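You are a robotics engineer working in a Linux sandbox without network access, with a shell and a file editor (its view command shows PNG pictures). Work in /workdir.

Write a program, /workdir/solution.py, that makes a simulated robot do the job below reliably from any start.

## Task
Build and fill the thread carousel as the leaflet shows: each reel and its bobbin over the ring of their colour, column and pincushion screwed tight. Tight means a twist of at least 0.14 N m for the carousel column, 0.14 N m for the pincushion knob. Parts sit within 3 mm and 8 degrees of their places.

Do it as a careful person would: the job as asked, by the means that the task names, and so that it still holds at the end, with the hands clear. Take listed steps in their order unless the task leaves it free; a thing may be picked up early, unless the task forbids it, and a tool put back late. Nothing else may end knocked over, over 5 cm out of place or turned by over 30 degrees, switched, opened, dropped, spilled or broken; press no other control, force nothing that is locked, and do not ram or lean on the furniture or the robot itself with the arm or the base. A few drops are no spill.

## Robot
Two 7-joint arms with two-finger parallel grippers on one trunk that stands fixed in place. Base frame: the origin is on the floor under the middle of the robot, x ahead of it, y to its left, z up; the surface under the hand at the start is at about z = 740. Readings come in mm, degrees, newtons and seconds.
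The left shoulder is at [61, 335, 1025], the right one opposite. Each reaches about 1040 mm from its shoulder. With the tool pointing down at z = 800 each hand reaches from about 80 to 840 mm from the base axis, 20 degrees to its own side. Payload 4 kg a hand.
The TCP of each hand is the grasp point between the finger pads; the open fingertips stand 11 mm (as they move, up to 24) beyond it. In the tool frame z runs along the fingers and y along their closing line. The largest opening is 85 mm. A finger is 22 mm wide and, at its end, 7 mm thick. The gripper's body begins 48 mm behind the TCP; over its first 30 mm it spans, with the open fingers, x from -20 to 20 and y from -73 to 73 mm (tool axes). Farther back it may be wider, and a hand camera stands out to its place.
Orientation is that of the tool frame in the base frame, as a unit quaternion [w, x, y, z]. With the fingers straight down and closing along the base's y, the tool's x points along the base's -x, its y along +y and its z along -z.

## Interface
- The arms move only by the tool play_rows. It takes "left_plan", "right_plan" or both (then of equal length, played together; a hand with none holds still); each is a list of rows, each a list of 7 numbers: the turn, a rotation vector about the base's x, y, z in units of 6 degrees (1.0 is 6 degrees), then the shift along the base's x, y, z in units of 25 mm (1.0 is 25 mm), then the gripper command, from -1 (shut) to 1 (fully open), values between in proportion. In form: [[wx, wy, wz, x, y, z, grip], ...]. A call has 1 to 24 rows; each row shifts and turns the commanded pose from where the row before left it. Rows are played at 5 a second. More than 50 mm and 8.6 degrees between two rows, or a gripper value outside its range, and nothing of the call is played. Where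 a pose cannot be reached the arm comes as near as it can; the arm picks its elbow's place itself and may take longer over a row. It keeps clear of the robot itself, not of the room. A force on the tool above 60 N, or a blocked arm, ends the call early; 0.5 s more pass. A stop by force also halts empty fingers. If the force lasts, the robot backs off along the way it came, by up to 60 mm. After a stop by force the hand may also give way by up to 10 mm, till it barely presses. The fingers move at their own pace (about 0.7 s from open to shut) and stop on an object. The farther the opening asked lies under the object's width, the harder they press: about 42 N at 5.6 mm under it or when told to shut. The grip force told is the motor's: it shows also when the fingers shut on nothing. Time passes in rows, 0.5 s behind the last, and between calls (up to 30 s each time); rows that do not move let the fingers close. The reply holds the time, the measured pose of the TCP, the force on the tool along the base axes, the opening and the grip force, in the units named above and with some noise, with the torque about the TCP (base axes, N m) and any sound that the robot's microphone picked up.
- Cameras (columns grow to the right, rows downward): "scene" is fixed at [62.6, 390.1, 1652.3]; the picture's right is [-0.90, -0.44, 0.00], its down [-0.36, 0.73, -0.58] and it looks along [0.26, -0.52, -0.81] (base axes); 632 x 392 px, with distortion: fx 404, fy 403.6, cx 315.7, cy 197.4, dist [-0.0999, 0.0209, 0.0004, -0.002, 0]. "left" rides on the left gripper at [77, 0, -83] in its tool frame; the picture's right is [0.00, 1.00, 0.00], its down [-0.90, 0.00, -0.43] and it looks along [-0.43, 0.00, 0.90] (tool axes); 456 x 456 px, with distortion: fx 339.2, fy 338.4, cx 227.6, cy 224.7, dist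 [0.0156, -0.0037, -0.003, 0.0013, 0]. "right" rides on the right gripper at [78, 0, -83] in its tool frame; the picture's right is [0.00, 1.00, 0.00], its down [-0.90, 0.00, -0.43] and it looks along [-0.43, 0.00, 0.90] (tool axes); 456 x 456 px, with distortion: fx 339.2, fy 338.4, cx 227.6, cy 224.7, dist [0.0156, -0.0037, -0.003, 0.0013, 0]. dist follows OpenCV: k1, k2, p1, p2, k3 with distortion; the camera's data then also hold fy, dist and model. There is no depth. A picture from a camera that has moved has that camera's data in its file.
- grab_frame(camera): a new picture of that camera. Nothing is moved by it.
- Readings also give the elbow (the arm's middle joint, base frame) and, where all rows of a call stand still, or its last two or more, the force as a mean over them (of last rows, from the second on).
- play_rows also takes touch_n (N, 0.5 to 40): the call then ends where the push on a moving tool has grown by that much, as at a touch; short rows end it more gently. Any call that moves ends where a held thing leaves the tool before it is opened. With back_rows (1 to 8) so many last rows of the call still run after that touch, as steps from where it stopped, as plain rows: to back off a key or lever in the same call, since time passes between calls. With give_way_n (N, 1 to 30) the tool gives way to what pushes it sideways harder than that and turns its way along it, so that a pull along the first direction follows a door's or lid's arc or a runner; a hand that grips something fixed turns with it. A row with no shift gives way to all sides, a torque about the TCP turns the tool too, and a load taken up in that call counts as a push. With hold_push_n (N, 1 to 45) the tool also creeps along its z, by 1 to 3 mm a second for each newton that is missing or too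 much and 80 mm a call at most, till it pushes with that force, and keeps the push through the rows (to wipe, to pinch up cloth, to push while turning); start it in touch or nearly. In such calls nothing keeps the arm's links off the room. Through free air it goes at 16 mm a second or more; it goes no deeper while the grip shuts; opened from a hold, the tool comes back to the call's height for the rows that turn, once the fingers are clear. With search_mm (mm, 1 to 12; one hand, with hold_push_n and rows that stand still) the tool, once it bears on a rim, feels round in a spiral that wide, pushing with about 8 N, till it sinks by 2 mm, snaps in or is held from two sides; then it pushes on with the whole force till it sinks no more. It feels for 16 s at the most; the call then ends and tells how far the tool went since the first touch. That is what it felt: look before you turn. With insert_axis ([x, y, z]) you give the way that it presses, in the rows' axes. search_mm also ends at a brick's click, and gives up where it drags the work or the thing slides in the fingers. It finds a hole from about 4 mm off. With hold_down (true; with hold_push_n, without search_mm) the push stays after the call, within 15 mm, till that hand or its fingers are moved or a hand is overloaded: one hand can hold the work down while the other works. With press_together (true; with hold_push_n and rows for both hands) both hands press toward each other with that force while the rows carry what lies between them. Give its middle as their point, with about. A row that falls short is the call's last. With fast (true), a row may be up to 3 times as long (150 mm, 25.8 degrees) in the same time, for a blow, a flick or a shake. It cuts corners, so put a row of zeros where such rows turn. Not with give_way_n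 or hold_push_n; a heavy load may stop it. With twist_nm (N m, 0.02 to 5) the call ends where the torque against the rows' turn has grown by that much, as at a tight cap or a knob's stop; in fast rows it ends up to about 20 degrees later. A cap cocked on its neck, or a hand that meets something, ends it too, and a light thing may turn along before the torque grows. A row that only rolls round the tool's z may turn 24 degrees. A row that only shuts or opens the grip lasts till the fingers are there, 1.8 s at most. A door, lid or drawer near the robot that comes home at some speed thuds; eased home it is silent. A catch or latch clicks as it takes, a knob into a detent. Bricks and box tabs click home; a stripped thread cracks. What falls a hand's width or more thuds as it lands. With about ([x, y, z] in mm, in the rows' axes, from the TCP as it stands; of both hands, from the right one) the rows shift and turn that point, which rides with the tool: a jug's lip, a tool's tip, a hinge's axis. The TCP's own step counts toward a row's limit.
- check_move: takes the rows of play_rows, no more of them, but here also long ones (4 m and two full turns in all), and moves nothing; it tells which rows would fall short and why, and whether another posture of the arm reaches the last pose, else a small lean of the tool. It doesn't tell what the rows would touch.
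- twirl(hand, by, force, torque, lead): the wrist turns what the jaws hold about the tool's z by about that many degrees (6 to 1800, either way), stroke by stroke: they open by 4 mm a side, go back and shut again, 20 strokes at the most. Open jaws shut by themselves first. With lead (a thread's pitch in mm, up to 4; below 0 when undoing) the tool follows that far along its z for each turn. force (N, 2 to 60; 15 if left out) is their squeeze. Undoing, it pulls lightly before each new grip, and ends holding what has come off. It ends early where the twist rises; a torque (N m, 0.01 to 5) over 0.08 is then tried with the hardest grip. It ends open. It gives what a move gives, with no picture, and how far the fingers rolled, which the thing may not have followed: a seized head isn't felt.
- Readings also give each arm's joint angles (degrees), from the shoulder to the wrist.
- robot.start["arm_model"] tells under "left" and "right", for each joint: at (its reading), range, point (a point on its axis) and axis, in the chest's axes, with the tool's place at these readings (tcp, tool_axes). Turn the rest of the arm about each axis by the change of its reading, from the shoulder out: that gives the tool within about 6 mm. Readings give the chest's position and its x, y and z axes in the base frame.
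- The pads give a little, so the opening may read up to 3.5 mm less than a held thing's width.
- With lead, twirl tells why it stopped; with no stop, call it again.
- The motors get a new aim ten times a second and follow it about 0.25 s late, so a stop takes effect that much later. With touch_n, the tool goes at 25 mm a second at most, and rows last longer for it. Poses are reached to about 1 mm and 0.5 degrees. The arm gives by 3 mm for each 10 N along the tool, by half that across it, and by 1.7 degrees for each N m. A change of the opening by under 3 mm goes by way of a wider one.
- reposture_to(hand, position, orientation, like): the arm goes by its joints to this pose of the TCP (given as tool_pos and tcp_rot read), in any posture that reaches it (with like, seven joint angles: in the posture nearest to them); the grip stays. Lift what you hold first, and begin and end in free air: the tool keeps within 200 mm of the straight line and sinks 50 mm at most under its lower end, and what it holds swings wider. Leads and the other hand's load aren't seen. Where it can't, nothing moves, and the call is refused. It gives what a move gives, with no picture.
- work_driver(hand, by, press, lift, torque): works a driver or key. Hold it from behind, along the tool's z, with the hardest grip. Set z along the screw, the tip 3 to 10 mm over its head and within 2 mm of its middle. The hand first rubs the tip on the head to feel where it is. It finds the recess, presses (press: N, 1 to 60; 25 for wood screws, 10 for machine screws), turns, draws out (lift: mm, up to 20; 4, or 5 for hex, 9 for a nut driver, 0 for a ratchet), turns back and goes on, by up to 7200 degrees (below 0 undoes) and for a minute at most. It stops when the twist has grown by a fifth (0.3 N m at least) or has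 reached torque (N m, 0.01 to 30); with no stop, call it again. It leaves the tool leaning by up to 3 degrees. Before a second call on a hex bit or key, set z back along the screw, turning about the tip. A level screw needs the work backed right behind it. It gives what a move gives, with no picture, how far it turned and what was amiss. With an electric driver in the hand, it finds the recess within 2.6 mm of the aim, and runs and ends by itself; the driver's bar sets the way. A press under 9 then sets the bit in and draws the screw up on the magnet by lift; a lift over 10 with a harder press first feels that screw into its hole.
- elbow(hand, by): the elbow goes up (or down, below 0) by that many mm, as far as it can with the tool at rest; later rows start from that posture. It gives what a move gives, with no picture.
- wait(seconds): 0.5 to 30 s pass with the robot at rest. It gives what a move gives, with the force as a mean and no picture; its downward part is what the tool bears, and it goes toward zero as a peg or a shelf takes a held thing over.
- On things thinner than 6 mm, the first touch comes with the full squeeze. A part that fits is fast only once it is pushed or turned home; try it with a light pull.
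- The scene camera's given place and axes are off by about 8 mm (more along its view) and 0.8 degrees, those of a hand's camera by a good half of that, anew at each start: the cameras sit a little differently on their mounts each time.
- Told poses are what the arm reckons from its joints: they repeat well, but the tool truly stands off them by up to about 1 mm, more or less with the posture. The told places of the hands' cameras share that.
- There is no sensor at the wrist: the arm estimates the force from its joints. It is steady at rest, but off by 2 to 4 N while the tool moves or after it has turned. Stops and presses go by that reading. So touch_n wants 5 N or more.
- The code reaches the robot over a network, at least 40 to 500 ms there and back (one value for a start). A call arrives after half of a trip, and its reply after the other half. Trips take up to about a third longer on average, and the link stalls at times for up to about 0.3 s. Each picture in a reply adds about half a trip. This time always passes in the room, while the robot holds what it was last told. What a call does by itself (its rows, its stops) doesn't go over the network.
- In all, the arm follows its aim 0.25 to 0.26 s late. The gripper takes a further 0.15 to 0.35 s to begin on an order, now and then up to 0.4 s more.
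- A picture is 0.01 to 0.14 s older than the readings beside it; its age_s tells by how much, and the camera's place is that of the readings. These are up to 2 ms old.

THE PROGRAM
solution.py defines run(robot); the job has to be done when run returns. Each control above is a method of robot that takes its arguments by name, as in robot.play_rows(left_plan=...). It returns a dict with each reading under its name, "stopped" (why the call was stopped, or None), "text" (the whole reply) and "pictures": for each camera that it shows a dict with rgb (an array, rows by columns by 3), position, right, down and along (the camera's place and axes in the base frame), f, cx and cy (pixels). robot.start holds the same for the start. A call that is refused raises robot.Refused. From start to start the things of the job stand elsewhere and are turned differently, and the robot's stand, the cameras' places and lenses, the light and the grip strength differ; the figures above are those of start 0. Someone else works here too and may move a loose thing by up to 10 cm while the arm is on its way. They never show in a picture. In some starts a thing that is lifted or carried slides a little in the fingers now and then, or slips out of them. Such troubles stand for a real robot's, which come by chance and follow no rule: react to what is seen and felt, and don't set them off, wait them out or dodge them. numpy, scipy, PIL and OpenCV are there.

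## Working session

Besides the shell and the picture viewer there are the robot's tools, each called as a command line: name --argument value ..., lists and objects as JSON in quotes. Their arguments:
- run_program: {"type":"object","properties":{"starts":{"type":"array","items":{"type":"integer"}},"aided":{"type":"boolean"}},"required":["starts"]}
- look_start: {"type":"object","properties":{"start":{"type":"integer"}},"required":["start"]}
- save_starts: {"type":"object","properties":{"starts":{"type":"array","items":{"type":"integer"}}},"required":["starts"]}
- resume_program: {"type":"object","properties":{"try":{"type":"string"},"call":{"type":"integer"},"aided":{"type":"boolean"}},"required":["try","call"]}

Start 0 reads:
time_s: 0.0
left_tool_pos: [531.2, 116.6, 996.7]
left_tcp_rot: [0.001, -0.001, 1.0, 0.001]
left_force: [0.0, 0.0, 0.0]
left_ft_torque: [0.0, 0.0, 0.0]
left_finger_gap: 85.3
left_grasp_force: 0.1
left_joint angles: [5.8, 34.5, -33.5, 73.5, 18.8, 77.3, 141.3]
left_elbow: [294.9, 313.0, 1373.1]
right_tool_pos: [533.7, -416.5, 1007.5]
right_tcp_rot: [0.0, -0.003, 1.0, -0.001]
right_force: [0.0, 0.0, 0.0]
right_ft_torque: [0.0, 0.0, 0.0]
right_finger_gap: 85.3
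right_grasp_force: 0.0
right_joint angles: [22.7, 32.2, 55.9, 82.4, -26.6, 79.3, -145.8]
right_elbow: [273.8, -249.0, 1378.0]
chest position: [-0.1, 0.1, 1024.9]
chest axes: [[1.0, 0.0004, 0.0], [-0.0004, 1.0, 0.0], [0.0, 0.0, 1.0]]
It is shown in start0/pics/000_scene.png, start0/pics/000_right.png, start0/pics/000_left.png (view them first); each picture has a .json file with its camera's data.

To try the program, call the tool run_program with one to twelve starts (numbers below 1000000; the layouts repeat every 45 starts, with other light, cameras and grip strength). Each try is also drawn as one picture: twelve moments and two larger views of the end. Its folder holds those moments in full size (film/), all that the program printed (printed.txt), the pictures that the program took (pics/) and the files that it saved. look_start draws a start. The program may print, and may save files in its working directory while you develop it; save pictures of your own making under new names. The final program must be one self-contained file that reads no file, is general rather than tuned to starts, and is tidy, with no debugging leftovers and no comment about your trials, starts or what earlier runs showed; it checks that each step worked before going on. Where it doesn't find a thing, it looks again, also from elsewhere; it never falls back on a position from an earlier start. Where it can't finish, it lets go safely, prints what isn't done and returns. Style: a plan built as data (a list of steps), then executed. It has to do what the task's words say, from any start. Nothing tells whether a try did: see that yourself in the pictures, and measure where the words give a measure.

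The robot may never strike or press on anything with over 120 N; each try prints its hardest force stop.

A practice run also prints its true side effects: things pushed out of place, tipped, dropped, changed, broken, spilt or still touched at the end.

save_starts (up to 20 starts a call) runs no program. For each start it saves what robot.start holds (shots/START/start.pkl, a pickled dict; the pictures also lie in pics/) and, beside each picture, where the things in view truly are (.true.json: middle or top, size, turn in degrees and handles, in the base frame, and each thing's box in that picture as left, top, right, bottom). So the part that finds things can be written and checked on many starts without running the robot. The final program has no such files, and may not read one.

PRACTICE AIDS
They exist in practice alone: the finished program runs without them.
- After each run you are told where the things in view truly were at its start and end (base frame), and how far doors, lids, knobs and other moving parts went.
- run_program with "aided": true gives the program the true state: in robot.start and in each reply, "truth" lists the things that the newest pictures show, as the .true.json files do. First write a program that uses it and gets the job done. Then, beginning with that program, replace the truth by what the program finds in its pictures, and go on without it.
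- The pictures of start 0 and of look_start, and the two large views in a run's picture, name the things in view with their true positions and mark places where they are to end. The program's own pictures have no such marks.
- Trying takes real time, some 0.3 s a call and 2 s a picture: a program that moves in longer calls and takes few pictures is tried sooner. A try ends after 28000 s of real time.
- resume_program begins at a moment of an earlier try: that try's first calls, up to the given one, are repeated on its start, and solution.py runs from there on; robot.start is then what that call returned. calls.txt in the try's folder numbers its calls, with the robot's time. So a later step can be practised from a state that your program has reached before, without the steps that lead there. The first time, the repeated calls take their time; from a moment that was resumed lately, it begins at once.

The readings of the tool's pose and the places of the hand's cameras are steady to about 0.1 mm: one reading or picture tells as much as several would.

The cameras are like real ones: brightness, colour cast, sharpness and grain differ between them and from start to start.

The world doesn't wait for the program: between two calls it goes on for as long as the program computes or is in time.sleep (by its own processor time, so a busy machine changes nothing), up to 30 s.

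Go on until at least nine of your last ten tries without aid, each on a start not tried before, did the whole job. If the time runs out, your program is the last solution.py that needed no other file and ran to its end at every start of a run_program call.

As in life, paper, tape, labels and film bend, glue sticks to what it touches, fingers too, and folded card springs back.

```bash
cd /workdir; ls -laR . | head -50; cat start0/pics/*.json; nproc; free -g; python3 -c "import cv2, scipy, numpy; print(cv2.__version__, scipy.__version__, numpy.__version__)"
```

```text
.:
total 16
drwxr-xr-x  4 agent agent 4096 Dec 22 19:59 .
drwxr-xr-x 22 root  root  4096 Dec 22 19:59 ..
drwxr-xr-x  2 agent agent 4096 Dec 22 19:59 pics
drwxr-xr-x  3 agent agent 4096 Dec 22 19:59 start0

./pics:
total 8
drwxr-xr-x 2 agent agent 4096 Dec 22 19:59 .
drwxr-xr-x 4 agent agent 4096 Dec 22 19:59 ..

./start0:
total 12
drwxr-xr-x 3 agent agent 4096 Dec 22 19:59 .
drwxr-xr-x 4 agent agent 4096 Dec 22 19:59 ..
drwxr-xr-x 2 agent agent 4096 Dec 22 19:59 pics

./start0/pics:
total 972
drwxr-xr-x 2 agent agent   4096 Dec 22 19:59 .
drwxr-xr-x 3 agent agent   4096 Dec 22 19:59 ..
-rw-r--r-- 1 agent agent    268 Jan  1  1970 000_left.json
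-rw-r--r-- 1 agent agent 272233 Jan  1  1970 000_left.png
-rw-r--r-- 1 agent agent    271 Jan  1  1970 000_right.json
-rw-r--r-- 1 agent agent 319554 Jan  1  1970 000_right.png
-rw-r--r-- 1 agent agent    274 Jan  1  1970 000_scene.json
-rw-r--r-- 1 agent agent 376037 Jan  1  1970 000_scene.png
{"position": [453.3, 116.5, 1079.9], "right": [-0.0013, 1.0, 0.0019], "down": [0.9014, 0.0004, 0.433], "along": [0.433, 0.0022, -0.9014], "f": 339.2, "cx": 227.6, "cy": 224.7, "fy": 338.4, "dist": [0.0156, -0.0037, -0.003, 0.0013, 0], "model": "radial", "age_s": 0.09}{"position": [456.1, -417.1, 1090.4], "right": [-0.005, 1.0, -0.001], "down": [0.9015, 0.0049, 0.4327], "along": [0.4327, 0.0013, -0.9015], "f": 339.2, "cx": 227.6, "cy": 224.7, "fy": 338.4, "dist": [0.0156, -0.0037, -0.003, 0.0013, 0], "model": "radial", "age_s": 0.093}{"position": [62.6, 390.1, 1652.3], "right": [-0.8967, -0.4427, 0.0], "down": [-0.3607, 0.7307, -0.5796], "along": [0.2566, -0.5197, -0.8149], "f": 404.0, "cx": 315.7, "cy": 197.4, "fy": 403.6, "dist": [-0.0999, 0.0209, 0.0004, -0.002, 0], "model": "radial", "age_s": 0.095}2
               total        used        free      shared  buff/cache   available
Mem:               3           0           3           0           0           3
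Swap:              0           0           0
4.12.0 1.16.1 2.3.5
```

View /workdir/start0/pics/000_scene.png

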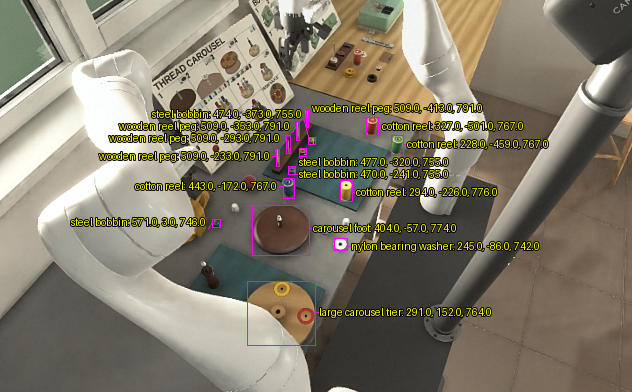

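View /workdir/start0/pics/000_right.png

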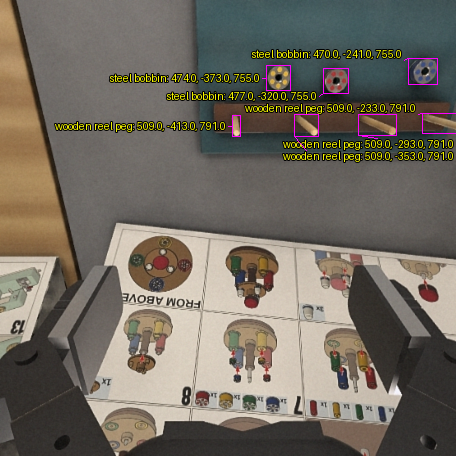

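View /workdir/start0/pics/000_left.png

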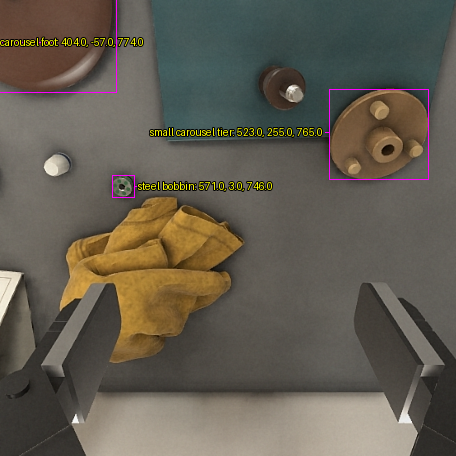

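save_starts --starts '[0,1,2,3,4,5,6,7,8,9,10,11,12,13,14,15,16,17,18,19]'

```text
shots/0: start.pkl, pics/000_scene.true.json, pics/000_right.true.json, pics/000_left.true.json
shots/1: start.pkl, pics/000_scene.true.json, pics/000_right.true.json, pics/000_left.true.json
shots/2: start.pkl, pics/000_scene.true.json, pics/000_right.true.json, pics/000_left.true.json
shots/3: start.pkl, pics/000_scene.true.json, pics/000_right.true.json, pics/000_left.true.json
shots/4: start.pkl, pics/000_scene.true.json, pics/000_right.true.json, pics/000_left.true.json
shots/5: start.pkl, pics/000_scene.true.json, pics/000_right.true.json, pics/000_left.true.json
shots/6: start.pkl, pics/000_scene.true.json, pics/000_right.true.json, pics/000_left.true.json
shots/7: start.pkl, pics/000_scene.true.json, pics/000_right.true.json, pics/000_left.true.json
shots/8: start.pkl, pics/000_scene.true.json, pics/000_right.true.json, pics/000_left.true.json
shots/9: start.pkl, pics/000_scene.true.json, pics/000_right.true.json, pics/000_left.true.json
shots/10: start.pkl, pics/000_scene.true.json, pics/000_right.true.json, pics/000_left.true.json
shots/11: start.pkl, pics/000_scene.true.json, pics/000_right.true.json, pics/000_left.true.json
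shots/12: start.pkl, pics/000_scene.true.json, pics/000_right.true.json, pics/000_left.true.json
shots/13: start.pkl, pics/000_scene.true.json, pics/000_right.true.json, pics/000_left.true.json
shots/14: start.pkl, pics/000_scene.true.json, pics/000_right.true.json, pics/000_left.true.json
shots/15: start.pkl, pics/000_scene.true.json, pics/000_right.true.json, pics/000_left.true.json
shots/16: start.pkl, pics/000_scene.true.json, pics/000_right.true.json, pics/000_left.true.json
shots/17: start.pkl, pics/000_scene.true.json, pics/000_right.true.json, pics/000_left.true.json
shots/18: start.pkl, pics/000_scene.true.json, pics/000_right.true.json, pics/000_left.true.json
shots/19: start.pkl, pics/000_scene.true.json, pics/000_right.true.json, pics/000_left.true.json
```

look_start --start 1

```text
time_s: 0.0
left_tool_pos: [418.1, 192.4, 1073.5]
left_tcp_rot: [0.0, 0.0, 1.0, 0.0]
left_force: [0.0, 0.0, 0.0]
left_ft_torque: [0.0, 0.0, 0.0]
left_finger_gap: 85.2
left_grasp_force: 0.2
left_joint angles: [-26.1, 20.9, -66.0, 88.7, 19.2, 82.9, 139.0]
left_elbow: [186.1, 401.9, 1419.8]
right_tool_pos: [432.5, -156.3, 1060.0]
right_tcp_rot: [0.0, 0.0, 1.0, 0.001]
right_force: [0.0, 0.0, 0.0]
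right_ft_torque: [0.0, 0.0, 0.0]
right_finger_gap: 85.2
right_grasp_force: 0.0
right_joint angles: [-6.5, 19.1, -43.7, 86.4, 13.3, 79.8, 142.0]
right_elbow: [192.1, -352.1, 1423.9]
chest position: [0.1, 0.0, 1024.8]
chest axes: [[1.0, 0.0, 0.0], [0.0, 1.0, 0.0], [0.0, 0.0, 1.0]]
pictures: runs/002_start1/pics/000_scene.png, runs/002_start1/pics/000_right.png, runs/002_start1/pics/000_left.png
```

```bash
cd /workdir; ls shots/0 shots/0/pics; cat shots/0/pics/*.true.json; python3 -c "
import pickle
s=pickle.load(open('shots/0/start.pkl','rb'))
for k,v in s.items():
    if k!='pictures': print(k, v)
print({k:{a:(b if a!='rgb' else b.shape) for a,b in v.items()} for k,v in s['pictures'].items()})
"
```

```text
shots/0:
pics
start.pkl

shots/0/pics:
000_left.json
000_left.png
000_left.true.json
000_right.json
000_right.png
000_right.true.json
000_scene.json
000_scene.png
000_scene.true.json
{"time_s": 0.0, "things": [{"name": "carousel foot", "centre": [404.0, -57.0, 774.0], "size": [150.0, 150.0, 68.0], "yaw": -179.0, "tilt": 0, "foot_top_z": [740.0, 808.0], "box": [-8, -12, 116, 92]}, {"name": "nylon bearing washer", "centre": [245.0, -86.0, 742.0], "size": [32.0, 32.0, 5.0], "yaw": 61.0, "tilt": 0, "foot_top_z": [740.0, 745.0]}, {"name": "large carousel tier", "centre": [291.0, 152.0, 764.0], "size": [164.0, 164.0, 30.0], "yaw": 22.0, "tilt": 0, "foot_top_z": [749.0, 779.0]}, {"name": "small carousel tier", "centre": [523.0, 255.0, 765.0], "size": [88.0, 88.0, 32.0], "yaw": 169.0, "tilt": 12, "foot_top_z": [738.0, 791.0], "box": [329, 89, 428, 179]}, {"name": "wooden reel peg", "centre": [509.0, -233.0, 791.0], "size": [6.0, 6.0, 84.0], "yaw": -90.0, "tilt": 0, "foot_top_z": [749.0, 833.0]}, {"name": "cotton reel", "centre": [327.0, -501.0, 767.0], "size": [30.0, 30.0,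 54.0], "yaw": -86.0, "tilt": 0, "foot_top_z": [740.0, 794.0]}, {"name": "steel bobbin", "centre": [477.0, -320.0, 755.0], "size": [20.0, 20.0, 12.0], "yaw": 92.0, "tilt": 0, "foot_top_z": [749.0, 760.0]}, {"name": "wooden reel peg", "centre": [509.0, -293.0, 791.0], "size": [6.0, 6.0, 84.0], "yaw": -90.0, "tilt": 0, "foot_top_z": [749.0, 833.0]}, {"name": "cotton reel", "centre": [294.0, -226.0, 776.0], "size": [30.0, 30.0, 54.0], "yaw": 126.0, "tilt": 0, "foot_top_z": [749.0, 803.0]}, {"name": "steel bobbin", "centre": [474.0, -373.0, 755.0], "size": [20.0, 20.0, 12.0], "yaw": -62.0, "tilt": 0, "foot_top_z": [749.0, 760.0]}, {"name": "wooden reel peg", "centre": [509.0, -353.0, 791.0], "size": [6.0, 6.0, 84.0], "yaw": -90.0, "tilt": 0, "foot_top_z": [749.0, 833.0]}, {"name": "cotton reel", "centre": [228.0, -459.0, 767.0], "size": [30.0, 30.0, 54.0], "yaw": 48.0, "tilt": 0, "foot_top_z": [740.0, 794.0]}, {"name": "steel bobbin", "centre": [571.0, 3.0, 746.0], "size": [20.0, 20.0, 12.0], "yaw": -107.0, "tilt": 0, "foot_top_z": [740.0, 751.0], "box": [112, 175, 134, 197]}, {"name": "wooden reel peg", "centre": [509.0, -413.0, 791.0], "size": [6.0, 6.0, 84.0], "yaw": -90.0, "tilt": 0, "foot_top_z": [749.0, 833.0]}, {"name": "cotton reel", "centre": [443.0, -172.0, 767.0], "size": [30.0, 30.0, 54.0], "yaw": 51.0, "tilt": 0, "foot_top_z": [740.0, 794.0]}, {"name": "steel bobbin", "centre": [470.0, -241.0, 755.0], "size": [20.0, 20.0, 12.0], "yaw": -88.0, "tilt": 0, "foot_top_z": [749.0, 760.0]}]}{"time_s": 0.0, "things": [{"name": "carousel foot", "centre": [404.0, -57.0, 774.0], "size": [150.0, 150.0, 68.0], "yaw": -179.0, "tilt": 0, "foot_top_z": [740.0, 808.0]}, {"name": "nylon bearing washer", "centre": [245.0, -86.0, 742.0], "size": [32.0, 32.0, 5.0], "yaw": 61.0, "tilt":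 0, "foot_top_z": [740.0, 745.0]}, {"name": "large carousel tier", "centre": [291.0, 152.0, 764.0], "size": [164.0, 164.0, 30.0], "yaw": 22.0, "tilt": 0, "foot_top_z": [749.0, 779.0]}, {"name": "small carousel tier", "centre": [523.0, 255.0, 765.0], "size": [88.0, 88.0, 32.0], "yaw": 169.0, "tilt": 12, "foot_top_z": [738.0, 791.0]}, {"name": "wooden reel peg", "centre": [509.0, -233.0, 791.0], "size": [6.0, 6.0, 84.0], "yaw": -90.0, "tilt": 0, "foot_top_z": [749.0, 833.0], "box": [422, 113, 464, 133]}, {"name": "cotton reel", "centre": [327.0, -501.0, 767.0], "size": [30.0, 30.0, 54.0], "yaw": -86.0, "tilt": 0, "foot_top_z": [740.0, 794.0]}, {"name": "steel bobbin", "centre": [477.0, -320.0, 755.0], "size": [20.0, 20.0, 12.0], "yaw": 92.0, "tilt": 0, "foot_top_z": [749.0, 760.0], "box": [323, 68, 348, 93]}, {"name": "wooden reel peg", "centre": [509.0, -293.0, 791.0], "size": [6.0, 6.0, 84.0], "yaw": -90.0, "tilt": 0, "foot_top_z": [749.0, 833.0], "box": [358, 114, 396, 135]}, {"name": "cotton reel", "centre": [294.0, -226.0, 776.0], "size": [30.0, 30.0, 54.0], "yaw": 126.0, "tilt": 0, "foot_top_z": [749.0, 803.0]}, {"name": "steel bobbin", "centre": [474.0, -373.0, 755.0], "size": [20.0, 20.0, 12.0], "yaw": -62.0, "tilt": 0, "foot_top_z": [749.0, 760.0], "box": [266, 65, 290, 90]}, {"name": "wooden reel peg", "centre": [509.0, -353.0, 791.0], "size": [6.0, 6.0, 84.0], "yaw": -90.0, "tilt": 0, "foot_top_z": [749.0, 833.0], "box": [294, 114, 318, 136]}, {"name": "cotton reel", "centre": [228.0, -459.0, 767.0], "size": [30.0, 30.0, 54.0], "yaw": 48.0, "tilt": 0, "foot_top_z": [740.0, 794.0]}, {"name": "steel bobbin", "centre": [571.0, 3.0, 746.0], "size": [20.0, 20.0, 12.0], "yaw": -107.0, "tilt": 0, "foot_top_z": [740.0, 751.0]}, {"name": "wooden reel peg", "centre": [509.0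, -413.0, 791.0], "size": [6.0, 6.0, 84.0], "yaw": -90.0, "tilt": 0, "foot_top_z": [749.0, 833.0], "box": [232, 115, 240, 136]}, {"name": "cotton reel", "centre": [443.0, -172.0, 767.0], "size": [30.0, 30.0, 54.0], "yaw": 51.0, "tilt": 0, "foot_top_z": [740.0, 794.0]}, {"name": "steel bobbin", "centre": [470.0, -241.0, 755.0], "size": [20.0, 20.0, 12.0], "yaw": -88.0, "tilt": 0, "foot_top_z": [749.0, 760.0], "box": [408, 58, 437, 84]}]}{"time_s": 0.0, "things": [{"name": "carousel foot", "centre": [404.0, -57.0, 774.0], "size": [150.0, 150.0, 68.0], "yaw": -179.0, "tilt": 0, "foot_top_z": [740.0, 808.0], "box": [252, 205, 309, 255]}, {"name": "nylon bearing washer", "centre": [245.0, -86.0, 742.0], "size": [32.0, 32.0, 5.0], "yaw": 61.0, "tilt": 0, "foot_top_z": [740.0, 745.0], "box": [334, 238, 347, 250]}, {"name": "large carousel tier", "centre": [291.0, 152.0, 764.0], "size": [164.0, 164.0, 30.0], "yaw": 22.0, "tilt": 0, "foot_top_z": [749.0, 779.0], "box": [247, 281, 315, 345]}, {"name": "small carousel tier", "centre": [523.0, 255.0, 765.0], "size": [88.0, 88.0, 32.0], "yaw": 169.0, "tilt": 12, "foot_top_z": [738.0, 791.0]}, {"name": "wooden reel peg", "centre": [509.0, -233.0, 791.0], "size": [6.0, 6.0, 84.0], "yaw": -90.0, "tilt": 0, "foot_top_z": [749.0, 833.0], "box": [276, 149, 279, 166]}, {"name": "cotton reel", "centre": [327.0, -501.0, 767.0], "size": [30.0, 30.0, 54.0], "yaw": -86.0, "tilt": 0, "foot_top_z": [740.0, 794.0], "box": [366, 117, 378, 135]}, {"name": "steel bobbin", "centre": [477.0, -320.0, 755.0], "size": [20.0, 20.0, 12.0], "yaw": 92.0, "tilt": 0, "foot_top_z": [749.0, 760.0], "box": [299, 148, 306, 156]}, {"name": "wooden reel peg", "centre": [509.0, -293.0, 791.0], "size": [6.0, 6.0, 84.0], "yaw": -90.0, "tilt": 0, "foot_top_z": [749.0, 833.0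], "box": [286, 135, 290, 153]}, {"name": "cotton reel", "centre": [294.0, -226.0, 776.0], "size": [30.0, 30.0, 54.0], "yaw": 126.0, "tilt": 0, "foot_top_z": [749.0, 803.0], "box": [340, 180, 352, 201]}, {"name": "steel bobbin", "centre": [474.0, -373.0, 755.0], "size": [20.0, 20.0, 12.0], "yaw": -62.0, "tilt": 0, "foot_top_z": [749.0, 760.0], "box": [308, 137, 315, 144]}, {"name": "wooden reel peg", "centre": [509.0, -353.0, 791.0], "size": [6.0, 6.0, 84.0], "yaw": -90.0, "tilt": 0, "foot_top_z": [749.0, 833.0], "box": [296, 122, 299, 140]}, {"name": "cotton reel", "centre": [228.0, -459.0, 767.0], "size": [30.0, 30.0, 54.0], "yaw": 48.0, "tilt": 0, "foot_top_z": [740.0, 794.0], "box": [391, 135, 403, 155]}, {"name": "steel bobbin", "centre": [571.0, 3.0, 746.0], "size": [20.0, 20.0, 12.0], "yaw": -107.0, "tilt": 0, "foot_top_z": [740.0, 751.0], "box": [212, 219, 220, 227]}, {"name": "wooden reel peg", "centre": [509.0, -413.0, 791.0], "size": [6.0, 6.0, 84.0], "yaw": -90.0, "tilt": 0, "foot_top_z": [749.0, 833.0], "box": [306, 110, 308, 127]}, {"name": "cotton reel", "centre": [443.0, -172.0, 767.0], "size": [30.0, 30.0, 54.0], "yaw": 51.0, "tilt": 0, "foot_top_z": [740.0, 794.0], "box": [283, 178, 294, 198]}, {"name": "steel bobbin", "centre": [470.0, -241.0, 755.0], "size": [20.0, 20.0, 12.0], "yaw": -88.0, "tilt": 0, "foot_top_z": [749.0, 760.0], "box": [288, 166, 295, 174]}]}stopped None
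text time_s: 0.0
left_tool_pos: [531.2, 116.6, 996.7]
left_tcp_rot: [0.001, -0.001, 1.0, 0.001]
left_force: [0.0, 0.0, 0.0]
left_ft_torque: [0.0, 0.0, 0.0]
left_finger_gap: 85.3
left_grasp_force: 0.1
left_joint angles: [5.8, 34.5, -33.5, 73.5, 18.8, 77.3, 141.3]
left_elbow: [294.9, 313.0, 1373.1]
right_tool_pos: [533.7, -416.5, 1007.5]
right_tcp_rot: [0.0, -0.003, 1.0, -0.001]
right_force: [0.0, 0.0, 0.0]
right_ft_torque: [0.0, 0.0, 0.0]
right_finger_gap: 85.3
right_grasp_force: 0.0
right_joint angles: [22.7, 32.2, 55.9, 82.4, -26.6, 79.3, -145.8]
right_elbow: [273.8, -249.0, 1378.0]
chest position: [-0.1, 0.1, 1024.9]
chest axes: [[1.0, 0.0004, 0.0], [-0.0004, 1.0, 0.0], [0.0, 0.0, 1.0]]
time_s 0.0
left_tool_pos [531.2, 116.6, 996.7]
left_tcp_rot [0.001, -0.001, 1.0, 0.001]
left_force [0.0, 0.0, 0.0]
left_ft_torque [0.0, 0.0, 0.0]
left_finger_gap 85.3
left_grasp_force 0.1
left_joint angles [5.8, 34.5, -33.5, 73.5, 18.8, 77.3, 141.3]
left_elbow [294.9, 313.0, 1373.1]
right_tool_pos [533.7, -416.5, 1007.5]
right_tcp_rot [0.0, -0.003, 1.0, -0.001]
right_force [0.0, 0.0, 0.0]
right_ft_torque [0.0, 0.0, 0.0]
right_finger_gap 85.3
right_grasp_force 0.0
right_joint angles [22.7, 32.2, 55.9, 82.4, -26.6, 79.3, -145.8]
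right_elbow [273.8, -249.0, 1378.0]
chest position [-0.1, 0.1, 1024.9]
chest axes [[1.0, 0.0004, 0.0], [-0.0004, 1.0, 0.0], [0.0, 0.0, 1.0]]
arm_model {'left': {'at': [5.79, 34.53, -33.48, 73.55, 18.81, 77.3, 141.28], 'range': [[-175.0, 175.0], [-126.0, 126.0], [-175.0, 175.0], [2.0, 145.0], [-175.0, 175.0], [-117.0, 117.0], [-175.0, 175.0]], 'point': [[60.0, 330.0, -128.4], [60.5, 335.3, 0.0], [179.8, 329.7, 173.3], [295.1, 312.6, 348.6], [450.5, 180.7, 304.7], [531.1, 116.0, 281.4], [531.1, 116.2, 114.0]], 'axis': [[0.0, 0.0, -1.0], [0.1009, 0.9949, 0.0], [0.564, -0.0572, 0.8238], [0.5363, 0.784, -0.3127], [0.762, -0.6091, -0.2201], [0.6247, 0.7809, 0.0019], [0.0009, 0.0017, -1.0]], 'slides': [False, False, False, False, False, False, False], 'tcp': [531.3, 116.4, -28.1], 'tool_axes': [[-1.0, -0.001, -0.0009], [-0.001, 1.0, 0.0017], [0.0009, 0.0017, -1.0]]}, 'right': {'at': [22.69, 32.19, 55.92, 82.44, -26.65, 79.3, -145.76], 'range': [[-175.0, 175.0], [-126.0, 126.0], [-175.0, 175.0], [2.0, 145.0], [-175.0, 175.0], [-117.0, 117.0], [-175.0, 175.0]], 'point': [[60.0, -330.0, -128.4], [62.1, -335.0, 0.0], [167.9, -297.6, 178.0], [274.1, -249.3, 353.3], [446.7, -358.8, 312.0], [533.2, -416.8, 292.4], [533.4, -416.8, 125.0]], 'axis': [[0.0, 0.0, 1.0], [-0.3858, 0.9226, 0.0], [-0.4915, -0.2055, -0.8463], [0.4305, 0.7873, -0.4413], [-0.8151, 0.5492, 0.1846], [0.5587, 0.8294, -0.0005], [-0.0006, 0.0011, 1.0]], 'slides': [False, False, False, False, False, False, False], 'tcp': [533.4, -417.0, -17.1], 'tool_axes': [[-1.0, -0.0048, -0.0006], [-0.0048, 1.0, -0.0011], [0.0006, -0.0011, -1.0]]}}
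{'scene': {'position': array([  62.6,  390.1, 1652.3]), 'right': array([-0.8967, -0.4427,  0.    ]), 'down': array([-0.3607,  0.7307, -0.5796]), 'along': array([ 0.2566, -0.5197, -0.8149]), 'f': 404.0, 'cx': 315.7, 'cy': 197.4, 'fy': 403.6, 'dist': array([-0.0999,  0.0209,  0.0004, -0.002 ,  0.    ]), 'model': 'radial', 'age_s': 0.095, 'rgb': (392, 632, 3)}, 'right': {'position': array([ 456.1, -417.1, 1090.4]), 'right': array([-0.005,  1.   , -0.001]), 'down': array([0.9015, 0.0049, 0.4327]), 'along': array([ 0.4327,  0.0013, -0.9015]), 'f': 339.2, 'cx': 227.6, 'cy': 224.7, 'fy': 338.4, 'dist': array([ 0.0156, -0.0037, -0.003 ,  0.0013,  0.    ]), 'model': 'radial', 'age_s': 0.093, 'rgb': (456, 456, 3)}, 'left': {'position': array([ 453.3,  116.5, 1079.9]), 'right': array([-0.0013,  1.    ,  0.0019]), 'down': array([9.014e-01, 4.000e-04, 4.330e-01]), 'along': array([ 0.433 ,  0.0022, -0.9014]), 'f': 339.2, 'cx': 227.6, 'cy': 224.7, 'fy': 338.4, 'dist': array([ 0.0156, -0.0037, -0.003 ,  0.0013,  0.    ]), 'model': 'radial', 'age_s': 0.09, 'rgb': (456, 456, 3)}}
```

View /workdir/runs/002_start1/pics/000_scene.png

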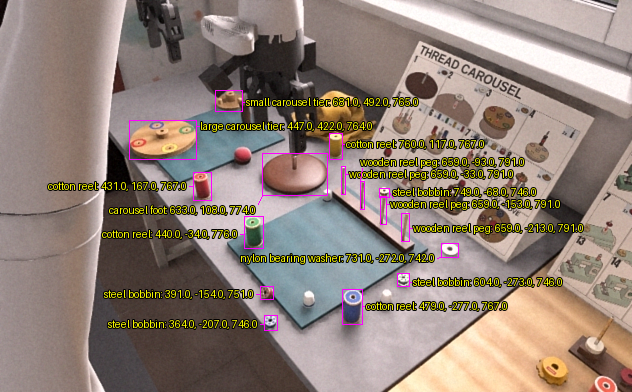

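```bash
cd /workdir; mkdir -p tmp; cat > tmp/mont.py <<'E'
import pickle, cv2, numpy as np, json
for g in range(0,20,4):
    ims=[]
    for s in range(g,g+4):
        st=pickle.load(open(f'shots/{s}/start.pkl','rb'))
        im=st['pictures']['scene']['rgb'][:,:,::-1].copy()
        cv2.putText(im,str(s),(5,25),0,0.9,(0,255,255),2)
        ims.append(im)
        p=st['pictures']['scene']
        print(s,im.shape,p['position'],p['along'],p['f'],st['left_tool_pos'],st['right_tool_pos'], st['chest position'], st['pictures']['left']['rgb'].shape, st['pictures']['left']['f'])
    H=max(i.shape[0] for i in ims);W=max(i.shape[1] for i in ims)
    ims=[cv2.copyMakeBorder(i,0,H-i.shape[0],0,W-i.shape[1],0) for i in ims]
    cv2.imwrite(f'tmp/m{g}.png',np.vstack([np.hstack(ims[:2]),np.hstack(ims[2:])]))
E
python3 tmp/mont.py
```

```text
0 (392, 632, 3) [  62.6  390.1 1652.3] [ 0.2566 -0.5197 -0.8149] 404.0 [531.2, 116.6, 996.7] [533.7, -416.5, 1007.5] [-0.1, 0.1, 1024.9] (456, 456, 3) 339.2
1 (392, 632, 3) [ 129.7 -643.9 1407.4] [ 0.4755  0.6241 -0.62  ] 483.5 [418.1, 192.4, 1073.5] [432.5, -156.3, 1060.0] [0.1, 0.0, 1024.8] (456, 456, 3) 339.2
2 (392, 632, 3) [ 114.9 -962.2 1766.3] [ 0.3799  0.5784 -0.7219] 483.5 [488.1, 239.5, 1045.3] [514.2, -177.5, 1011.5] [-0.0, 0.1, 1024.7] (456, 456, 3) 339.2
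3 (392, 632, 3) [ 223.  -591.6 1618. ] [ 0.2733  0.4703 -0.8392] 422.6 [506.8, 195.2, 1039.8] [424.9, -176.9, 1065.5] [0.1, 0.1, 1024.6] (456, 456, 3) 339.2
4 (392, 632, 3) [ 184.7  817.7 1440.7] [ 0.3053 -0.7316 -0.6095] 423.1 [441.3, 127.0, 1087.0] [504.9, -200.7, 1014.6] [0.1, 0.1, 1024.7] (456, 456, 3) 339.2
5 (392, 632, 3) [ 105.1  156.8 1818.5] [ 0.3163 -0.1597 -0.9351] 398.8 [523.7, 143.0, 1027.0] [483.5, -316.2, 999.6] [-0.1, 0.0, 1024.7] (456, 456, 3) 339.2
6 (392, 632, 3) [ 254.8 -715.2 1557.5] [ 0.2512  0.5611 -0.7887] 383.3 [376.1, 7.8, 1093.0] [512.2, -361.8, 1035.1] [0.2, -0.0, 1025.0] (456, 456, 3) 339.2
7 (392, 632, 3) [ 384.4 -762.6 1473.6] [ 0.0479  0.6918 -0.7205] 469.8 [444.5, 117.4, 1041.8] [460.9, -288.5, 1063.2] [-0.0, 0.1, 1024.7] (456, 456, 3) 339.2
8 (392, 632, 3) [ 3.2200e+02 -5.0000e-01  1.9012e+03] [ 0.1641  0.0033 -0.9864] 403.9 [489.7, 235.4, 1068.7] [505.2, -199.9, 1036.3] [-0.0, -0.0, 1024.8] (456, 456, 3) 339.2
9 (392, 632, 3) [ 186.1 -776.1 1862. ] [ 0.3265  0.5405 -0.7754] 483.5 [497.4, 219.6, 1064.2] [486.8, -241.2, 1045.8] [-0.0, 0.1, 1024.8] (456, 456, 3) 339.2
10 (392, 632, 3) [  27.9 -943.8 1726.9] [ 0.295   0.591  -0.7508] 483.5 [445.9, 111.9, 1039.2] [463.5, -284.6, 1084.7] [0.0, -0.0, 1024.7] (456, 456, 3) 339.2
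11 (392, 632, 3) [ -13.6 -826.7 1853.2] [ 0.2655  0.5821 -0.7685] 483.5 [435.7, 147.8, 1091.2] [506.3, -197.7, 999.9] [-0.0, -0.1, 1024.8] (456, 456, 3) 339.2
12 (392, 632, 3) [   49.8 -1050.9  1716.7] [ 0.3546  0.6448 -0.6772] 483.5 [375.1, 27.1, 1006.1] [483.5, -402.8, 1053.4] [-0.1, -0.1, 1024.7] (456, 456, 3) 339.2
13 (392, 632, 3) [   3.7 -798.2 1719.3] [ 0.3429  0.6412 -0.6866] 483.5 [508.4, 384.5, 1039.2] [375.0, -34.5, 1017.0] [0.1, 0.0, 1024.9] (456, 456, 3) 339.2
14 (392, 632, 3) [-142.7  535.8 1574.2] [ 0.5485 -0.4377 -0.7125] 443.2 [512.6, 180.8, 1039.4] [501.8, -208.6, 986.8] [0.1, -0.1, 1024.8] (456, 456, 3) 339.2
15 (392, 632, 3) [ 307.8 -624.3 1566. ] [ 0.2458  0.5657 -0.7871] 438.2 [488.4, 239.1, 993.7] [437.5, -141.3, 1046.7] [-0.1, -0.2, 1024.9] (456, 456, 3) 339.2
16 (392, 632, 3) [-334.   537.2 1471.1] [ 0.5617 -0.5232 -0.6409] 446.1 [474.0, 265.6, 1023.3] [436.5, -146.7, 1049.2] [-0.0, -0.0, 1024.9] (456, 456, 3) 339.2
17 (392, 632, 3) [ 312.2 -945.2 1374.7] [ 0.1533  0.7956 -0.5861] 428.2 [533.2, 103.4, 1009.2] [458.9, -291.5, 1021.5] [-0.0, -0.2, 1024.6] (456, 456, 3) 339.2
18 (392, 632, 3) [ 194.4 -968.6 1598.9] [ 0.2897  0.735  -0.613 ] 483.5 [474.8, 264.6, 1035.5] [442.5, -122.3, 1083.3] [-0.1, -0.1, 1024.7] (456, 456, 3) 339.2
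19 (392, 632, 3) [ 161.  -811.1 1469.9] [ 0.2017  0.6557 -0.7276] 439.8 [438.2, 138.9, 1081.9] [445.6, -311.7, 1056.8] [-0.1, 0.2, 1024.8] (456, 456, 3) 339.2
```

View /workdir/tmp/m0.png

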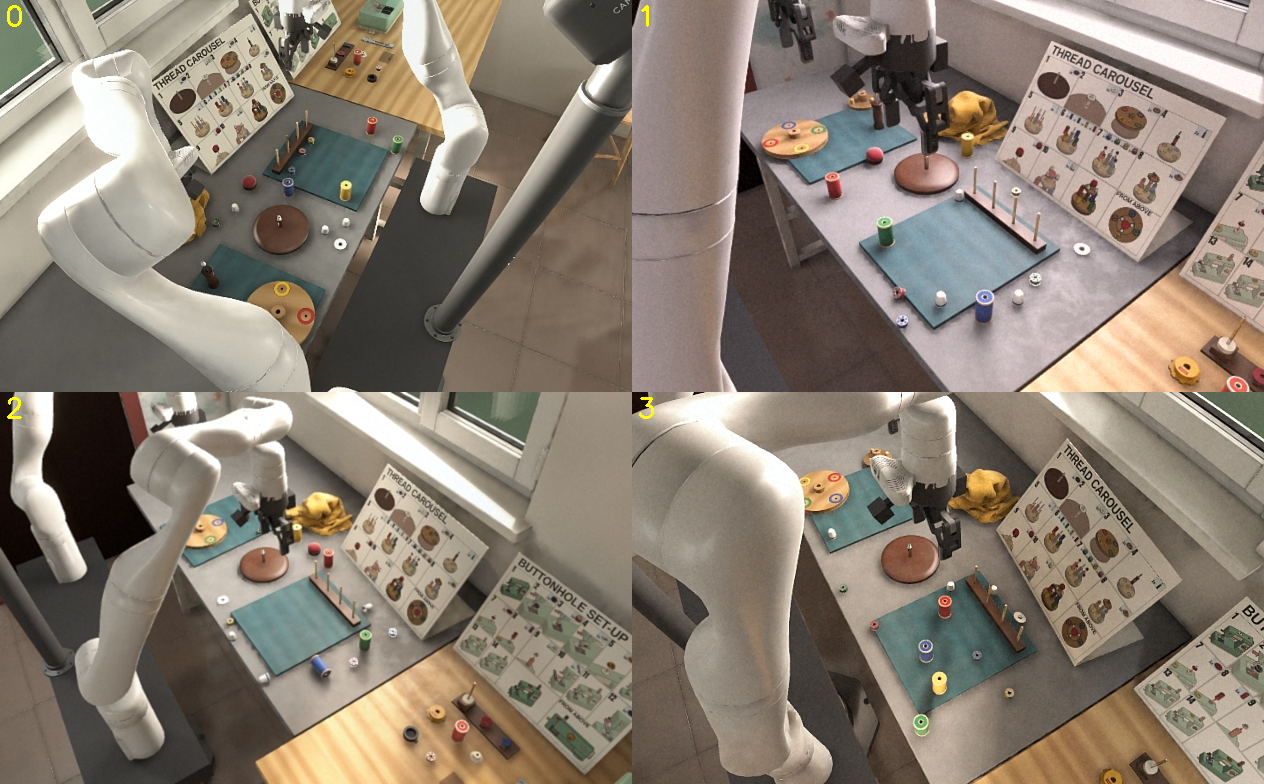

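View /workdir/tmp/m4.png

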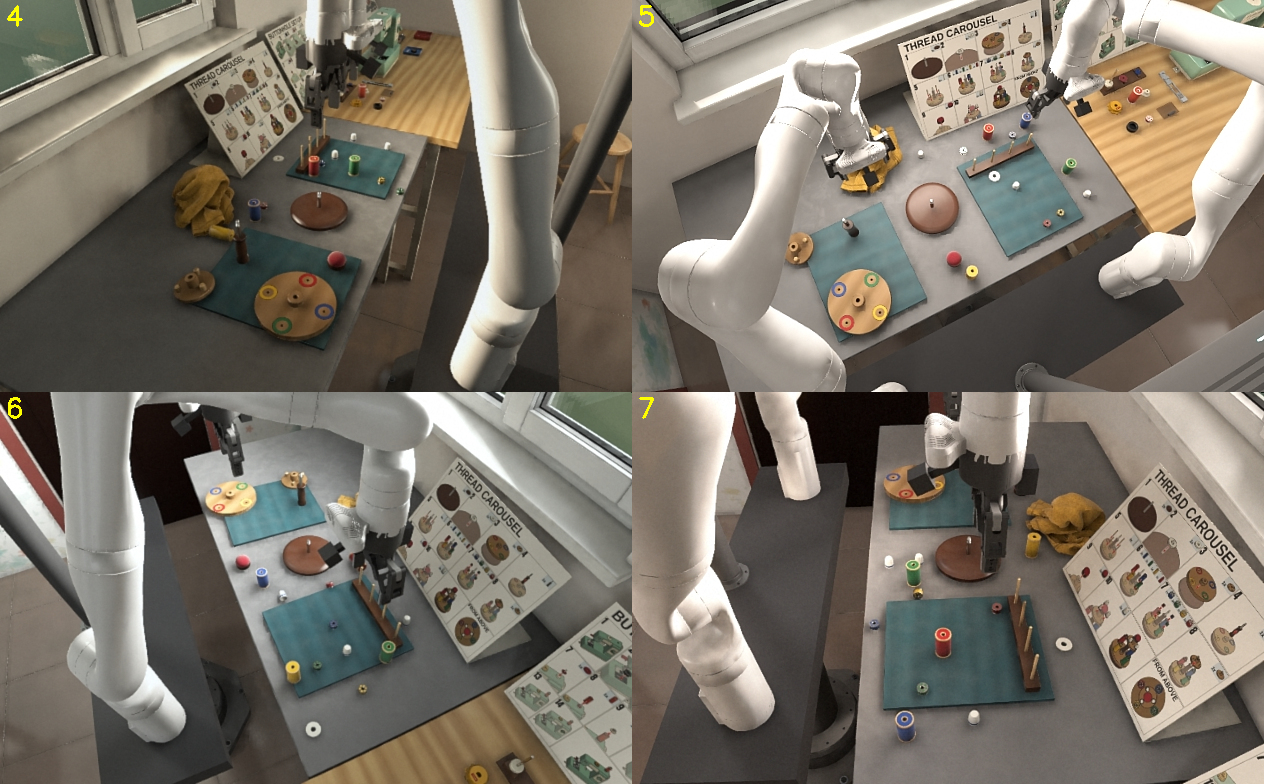

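save_starts --starts '[20,21,22,23,24,25,26,27,28,29,30,31,32,33,34,35,36,37,38,39]'

```text
shots/20: start.pkl, pics/000_scene.true.json, pics/000_right.true.json, pics/000_left.true.json
shots/21: start.pkl, pics/000_scene.true.json, pics/000_right.true.json, pics/000_left.true.json
shots/22: start.pkl, pics/000_scene.true.json, pics/000_right.true.json, pics/000_left.true.json
shots/23: start.pkl, pics/000_scene.true.json, pics/000_right.true.json, pics/000_left.true.json
shots/24: start.pkl, pics/000_scene.true.json, pics/000_right.true.json, pics/000_left.true.json
shots/25: start.pkl, pics/000_scene.true.json, pics/000_right.true.json, pics/000_left.true.json
shots/26: start.pkl, pics/000_scene.true.json, pics/000_right.true.json, pics/000_left.true.json
shots/27: start.pkl, pics/000_scene.true.json, pics/000_right.true.json, pics/000_left.true.json
shots/28: start.pkl, pics/000_scene.true.json, pics/000_right.true.json, pics/000_left.true.json
shots/29: start.pkl, pics/000_scene.true.json, pics/000_right.true.json, pics/000_left.true.json
shots/30: start.pkl, pics/000_scene.true.json, pics/000_right.true.json, pics/000_left.true.json
shots/31: start.pkl, pics/000_scene.true.json, pics/000_right.true.json, pics/000_left.true.json
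shots/32: start.pkl, pics/000_scene.true.json, pics/000_right.true.json, pics/000_left.true.json
shots/33: start.pkl, pics/000_scene.true.json, pics/000_right.true.json, pics/000_left.true.json
shots/34: start.pkl, pics/000_scene.true.json, pics/000_right.true.json, pics/000_left.true.json
shots/35: start.pkl, pics/000_scene.true.json, pics/000_right.true.json, pics/000_left.true.json
shots/36: start.pkl, pics/000_scene.true.json, pics/000_right.true.json, pics/000_left.true.json
shots/37: start.pkl, pics/000_scene.true.json, pics/000_right.true.json, pics/000_left.true.json
shots/38: start.pkl, pics/000_scene.true.json, pics/000_right.true.json, pics/000_left.true.json
shots/39: start.pkl, pics/000_scene.true.json, pics/000_right.true.json, pics/000_left.true.json
```

save_starts --starts '[40,41,42,43,44,45,46,47]'

```text
shots/40: start.pkl, pics/000_scene.true.json, pics/000_right.true.json, pics/000_left.true.json
shots/41: start.pkl, pics/000_scene.true.json, pics/000_right.true.json, pics/000_left.true.json
shots/42: start.pkl, pics/000_scene.true.json, pics/000_right.true.json, pics/000_left.true.json
shots/43: start.pkl, pics/000_scene.true.json, pics/000_right.true.json, pics/000_left.true.json
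shots/44: start.pkl, pics/000_scene.true.json, pics/000_right.true.json, pics/000_left.true.json
shots/45: start.pkl, pics/000_scene.true.json, pics/000_right.true.json, pics/000_left.true.json
shots/46: start.pkl, pics/000_scene.true.json, pics/000_right.true.json, pics/000_left.true.json
shots/47: start.pkl, pics/000_scene.true.json, pics/000_right.true.json, pics/000_left.true.json
```

```bash
cd /workdir; cat > tmp/tab.py <<'E'
import json,collections
D=collections.defaultdict(list)
for s in range(48):
    seen={}
    for c in ('scene','left','right'):
        for t in json.load(open(f'shots/{s}/pics/000_{c}.true.json'))['things']:
            seen[(t['name'],tuple(t['centre']))]=t
    for k,t in seen.items(): D[t['name']].append((s,t))
for n,l in D.items():
    print('==',n,len(l),set(tuple(t['size']) for s,t in l), set(k for s,t in l for k in t))
    import numpy as np
    c=np.array([t['centre'] for s,t in l]); print(c.min(0),c.max(0))
    print('tilts',sorted(collections.Counter(t['tilt'] for s,t in l).items()))
    print('z',sorted(collections.Counter(tuple(t['foot_top_z']) for s,t in l).items()))
E
python3 tmp/tab.py
```

```text
== carousel foot 48 {(150.0, 150.0, 68.0)} {'name', 'size', 'tilt', 'centre', 'box', 'yaw', 'foot_top_z'}
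[ 368. -101.  774.] [633. 214. 774.]
tilts [(0, 48)]
z [((740.0, 808.0), 48)]
== nylon bearing washer 48 {(32.0, 32.0, 5.0)} {'name', 'size', 'tilt', 'centre', 'box', 'yaw', 'foot_top_z'}
[ 226. -530.  742.] [756. 153. 751.]
tilts [(0, 42), (18, 1), (22, 1), (23, 1), (24, 1), (30, 1), (31, 1)]
z [((737.0, 764.0), 1), ((738.0, 757.0), 1), ((738.0, 759.0), 1), ((738.0, 762.0), 1), ((739.0, 758.0), 1), ((740.0, 745.0), 32), ((740.0, 758.0), 1), ((749.0, 754.0), 10)]
== large carousel tier 48 {(164.0, 164.0, 30.0)} {'name', 'size', 'tilt', 'centre', 'yaw', 'foot_top_z'}
[270. 129. 764.] [513. 480. 764.]
tilts [(0, 48)]
z [((749.0, 779.0), 48)]
== small carousel tier 47 {(88.0, 88.0, 32.0)} {'name', 'size', 'tilt', 'centre', 'yaw', 'foot_top_z'}
[256.  67. 756.] [709. 527. 765.]
tilts [(0, 22), (6, 1), (7, 5), (8, 6), (9, 2), (10, 3), (11, 5), (12, 3)]
z [((737.0, 788.0), 1), ((737.0, 789.0), 1), ((737.0, 790.0), 1), ((737.0, 791.0), 2), ((737.0, 792.0), 3), ((738.0, 784.0), 1), ((738.0, 786.0), 2), ((738.0, 787.0), 2), ((738.0, 789.0), 1), ((738.0, 791.0), 2), ((739.0, 783.0), 3), ((739.0, 784.0), 3), ((739.0, 785.0), 2), ((739.0, 789.0), 1), ((740.0, 772.0), 6), ((749.0, 781.0), 16)]
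== wooden reel peg 192 {(6.0, 6.0, 84.0)} {'name', 'size', 'tilt', 'centre', 'box', 'yaw', 'foot_top_z'}
[ 509. -413.  791.] [709.  67. 791.]
tilts [(0, 192)]
z [((749.0, 833.0), 192)]
== cotton reel 191 {(30.0, 30.0, 54.0)} {'name', 'size', 'tilt', 'centre', 'box', 'yaw', 'foot_top_z'}
[ 224. -549.  755.] [775. 218. 776.]
tilts [(0, 168), (90, 23)]
z [((734.0, 776.0), 8), ((735.0, 775.0), 3), ((735.0, 776.0), 1), ((737.0, 772.0), 9), ((737.0, 773.0), 1), ((738.0, 772.0), 1), ((740.0, 794.0), 108), ((749.0, 803.0), 60)]
== steel bobbin 192 {(20.0, 20.0, 12.0)} {'name', 'size', 'tilt', 'centre', 'box', 'yaw', 'foot_top_z'}
[ 216. -489.  746.] [757. 249. 755.]
tilts [(0, 168), (32, 2), (33, 1), (35, 1), (36, 1), (37, 2), (38, 4), (39, 1), (40, 2), (42, 4), (90, 5), (180, 1)]
z [((736.0, 764.0), 3), ((737.0, 764.0), 4), ((737.0, 765.0), 3), ((738.0, 762.0), 1), ((738.0, 763.0), 6), ((738.0, 764.0), 2), ((739.0, 763.0), 3), ((740.0, 751.0), 108), ((740.0, 761.0), 1), ((749.0, 760.0), 61)]
== china thimble 2 {(20.0, 19.0, 25.0)} {'name', 'size', 'tilt', 'centre', 'yaw', 'foot_top_z'}
[ 273. -440.  752.] [ 295. -388.  752.]
tilts [(0, 2)]
z [((740.0, 765.0), 2)]
```

```bash
cd /workdir; cat > tmp/lib0.py <<'E'
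import numpy as np, cv2, json, pickle, time
from scipy.spatial.transform import Rotation as Rot
def R_of(q): return Rot.from_quat([q[1],q[2],q[3],q[0]]).as_matrix()
DOWN=np.array([[-1.,0,0],[0,1,0],[0,0,-1]])
def rz(a): return Rot.from_euler('z',a,degrees=True).as_matrix()
def ry(a): return Rot.from_euler('y',a,degrees=True).as_matrix()
def rx(a): return Rot.from_euler('x',a,degrees=True).as_matrix()
class B:
    def __init__(s,robot):
        s.r=robot; s.last=robot.start
        s.p={h:np.array(robot.start[h+'_tool_pos'],float) for h in('left','right')}
        s.R={h:R_of(robot.start[h+'_tcp_rot']) for h in('left','right')}
        s.g={h:1.0 for h in('left','right')}
        s.n=0
    def move(s,h,p=None,R=None,g=None,step=45,**kw):
        p=s.p[h] if p is None else np.array(p,float); R=s.R[h] if R is None else R
        if g is not None: s.g[h]=g
        d=p-s.p[h]; w=Rot.from_matrix(R@s.R[h].T).as_rotvec(degrees=True)
        n=int(max(1,np.ceil(np.linalg.norm(d)/step),np.ceil(np.linalg.norm(w)/8)))
        row=[*(w/6/n),*(d/25/n),s.g[h]]
        while n>0:
            k=min(n,24); n-=k
            s.last=s.r.play_rows(**{h+'_plan':[list(map(float,row))]*k},**kw)
        s.p[h]=p; s.R[h]=R
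        return s.last
    def grab(s,h,name=None):
        r=s.r.grab_frame(camera=h); pic=r['pictures'][h]
        s.n+=1
        pickle.dump({k:v for k,v in r.items()},open(f'{name or s.n}.pkl','wb'))
        return pic
E
cat > tmp/e1.py <<'E'
def run(robot):
    b=B(robot)
    print(json.dumps(robot.start.get('truth')))
    t=time.time()
    r=b.move('right',[480,-450,1000],ry(-20)@DOWN)
    print(r['text'], r.keys(), r['pictures'].keys(), time.time()-t)
    b.grab('right')
    for y in (-480,-390,-300,-210):
        b.move('right',[580,y,960],ry(-20)@DOWN); b.grab('right')
    for y in (-210,-300,-390,-480):
        b.move('right',[550,y,880],ry(-20)@DOWN); b.grab('right')
    b.move('right',[400,-400,1000],DOWN)
    r=b.move('left',[400,200,950],DOWN);b.grab('left')
    r=b.move('left',[300,150,900],DOWN);b.grab('left')
    r=b.move('left',[400,-50,900],DOWN);b.grab('left')
    print(json.dumps(r.get('truth')))
    print(time.time()-t)
E
cat tmp/lib0.py tmp/e1.py > solution.py
```

```text
(no output)
```

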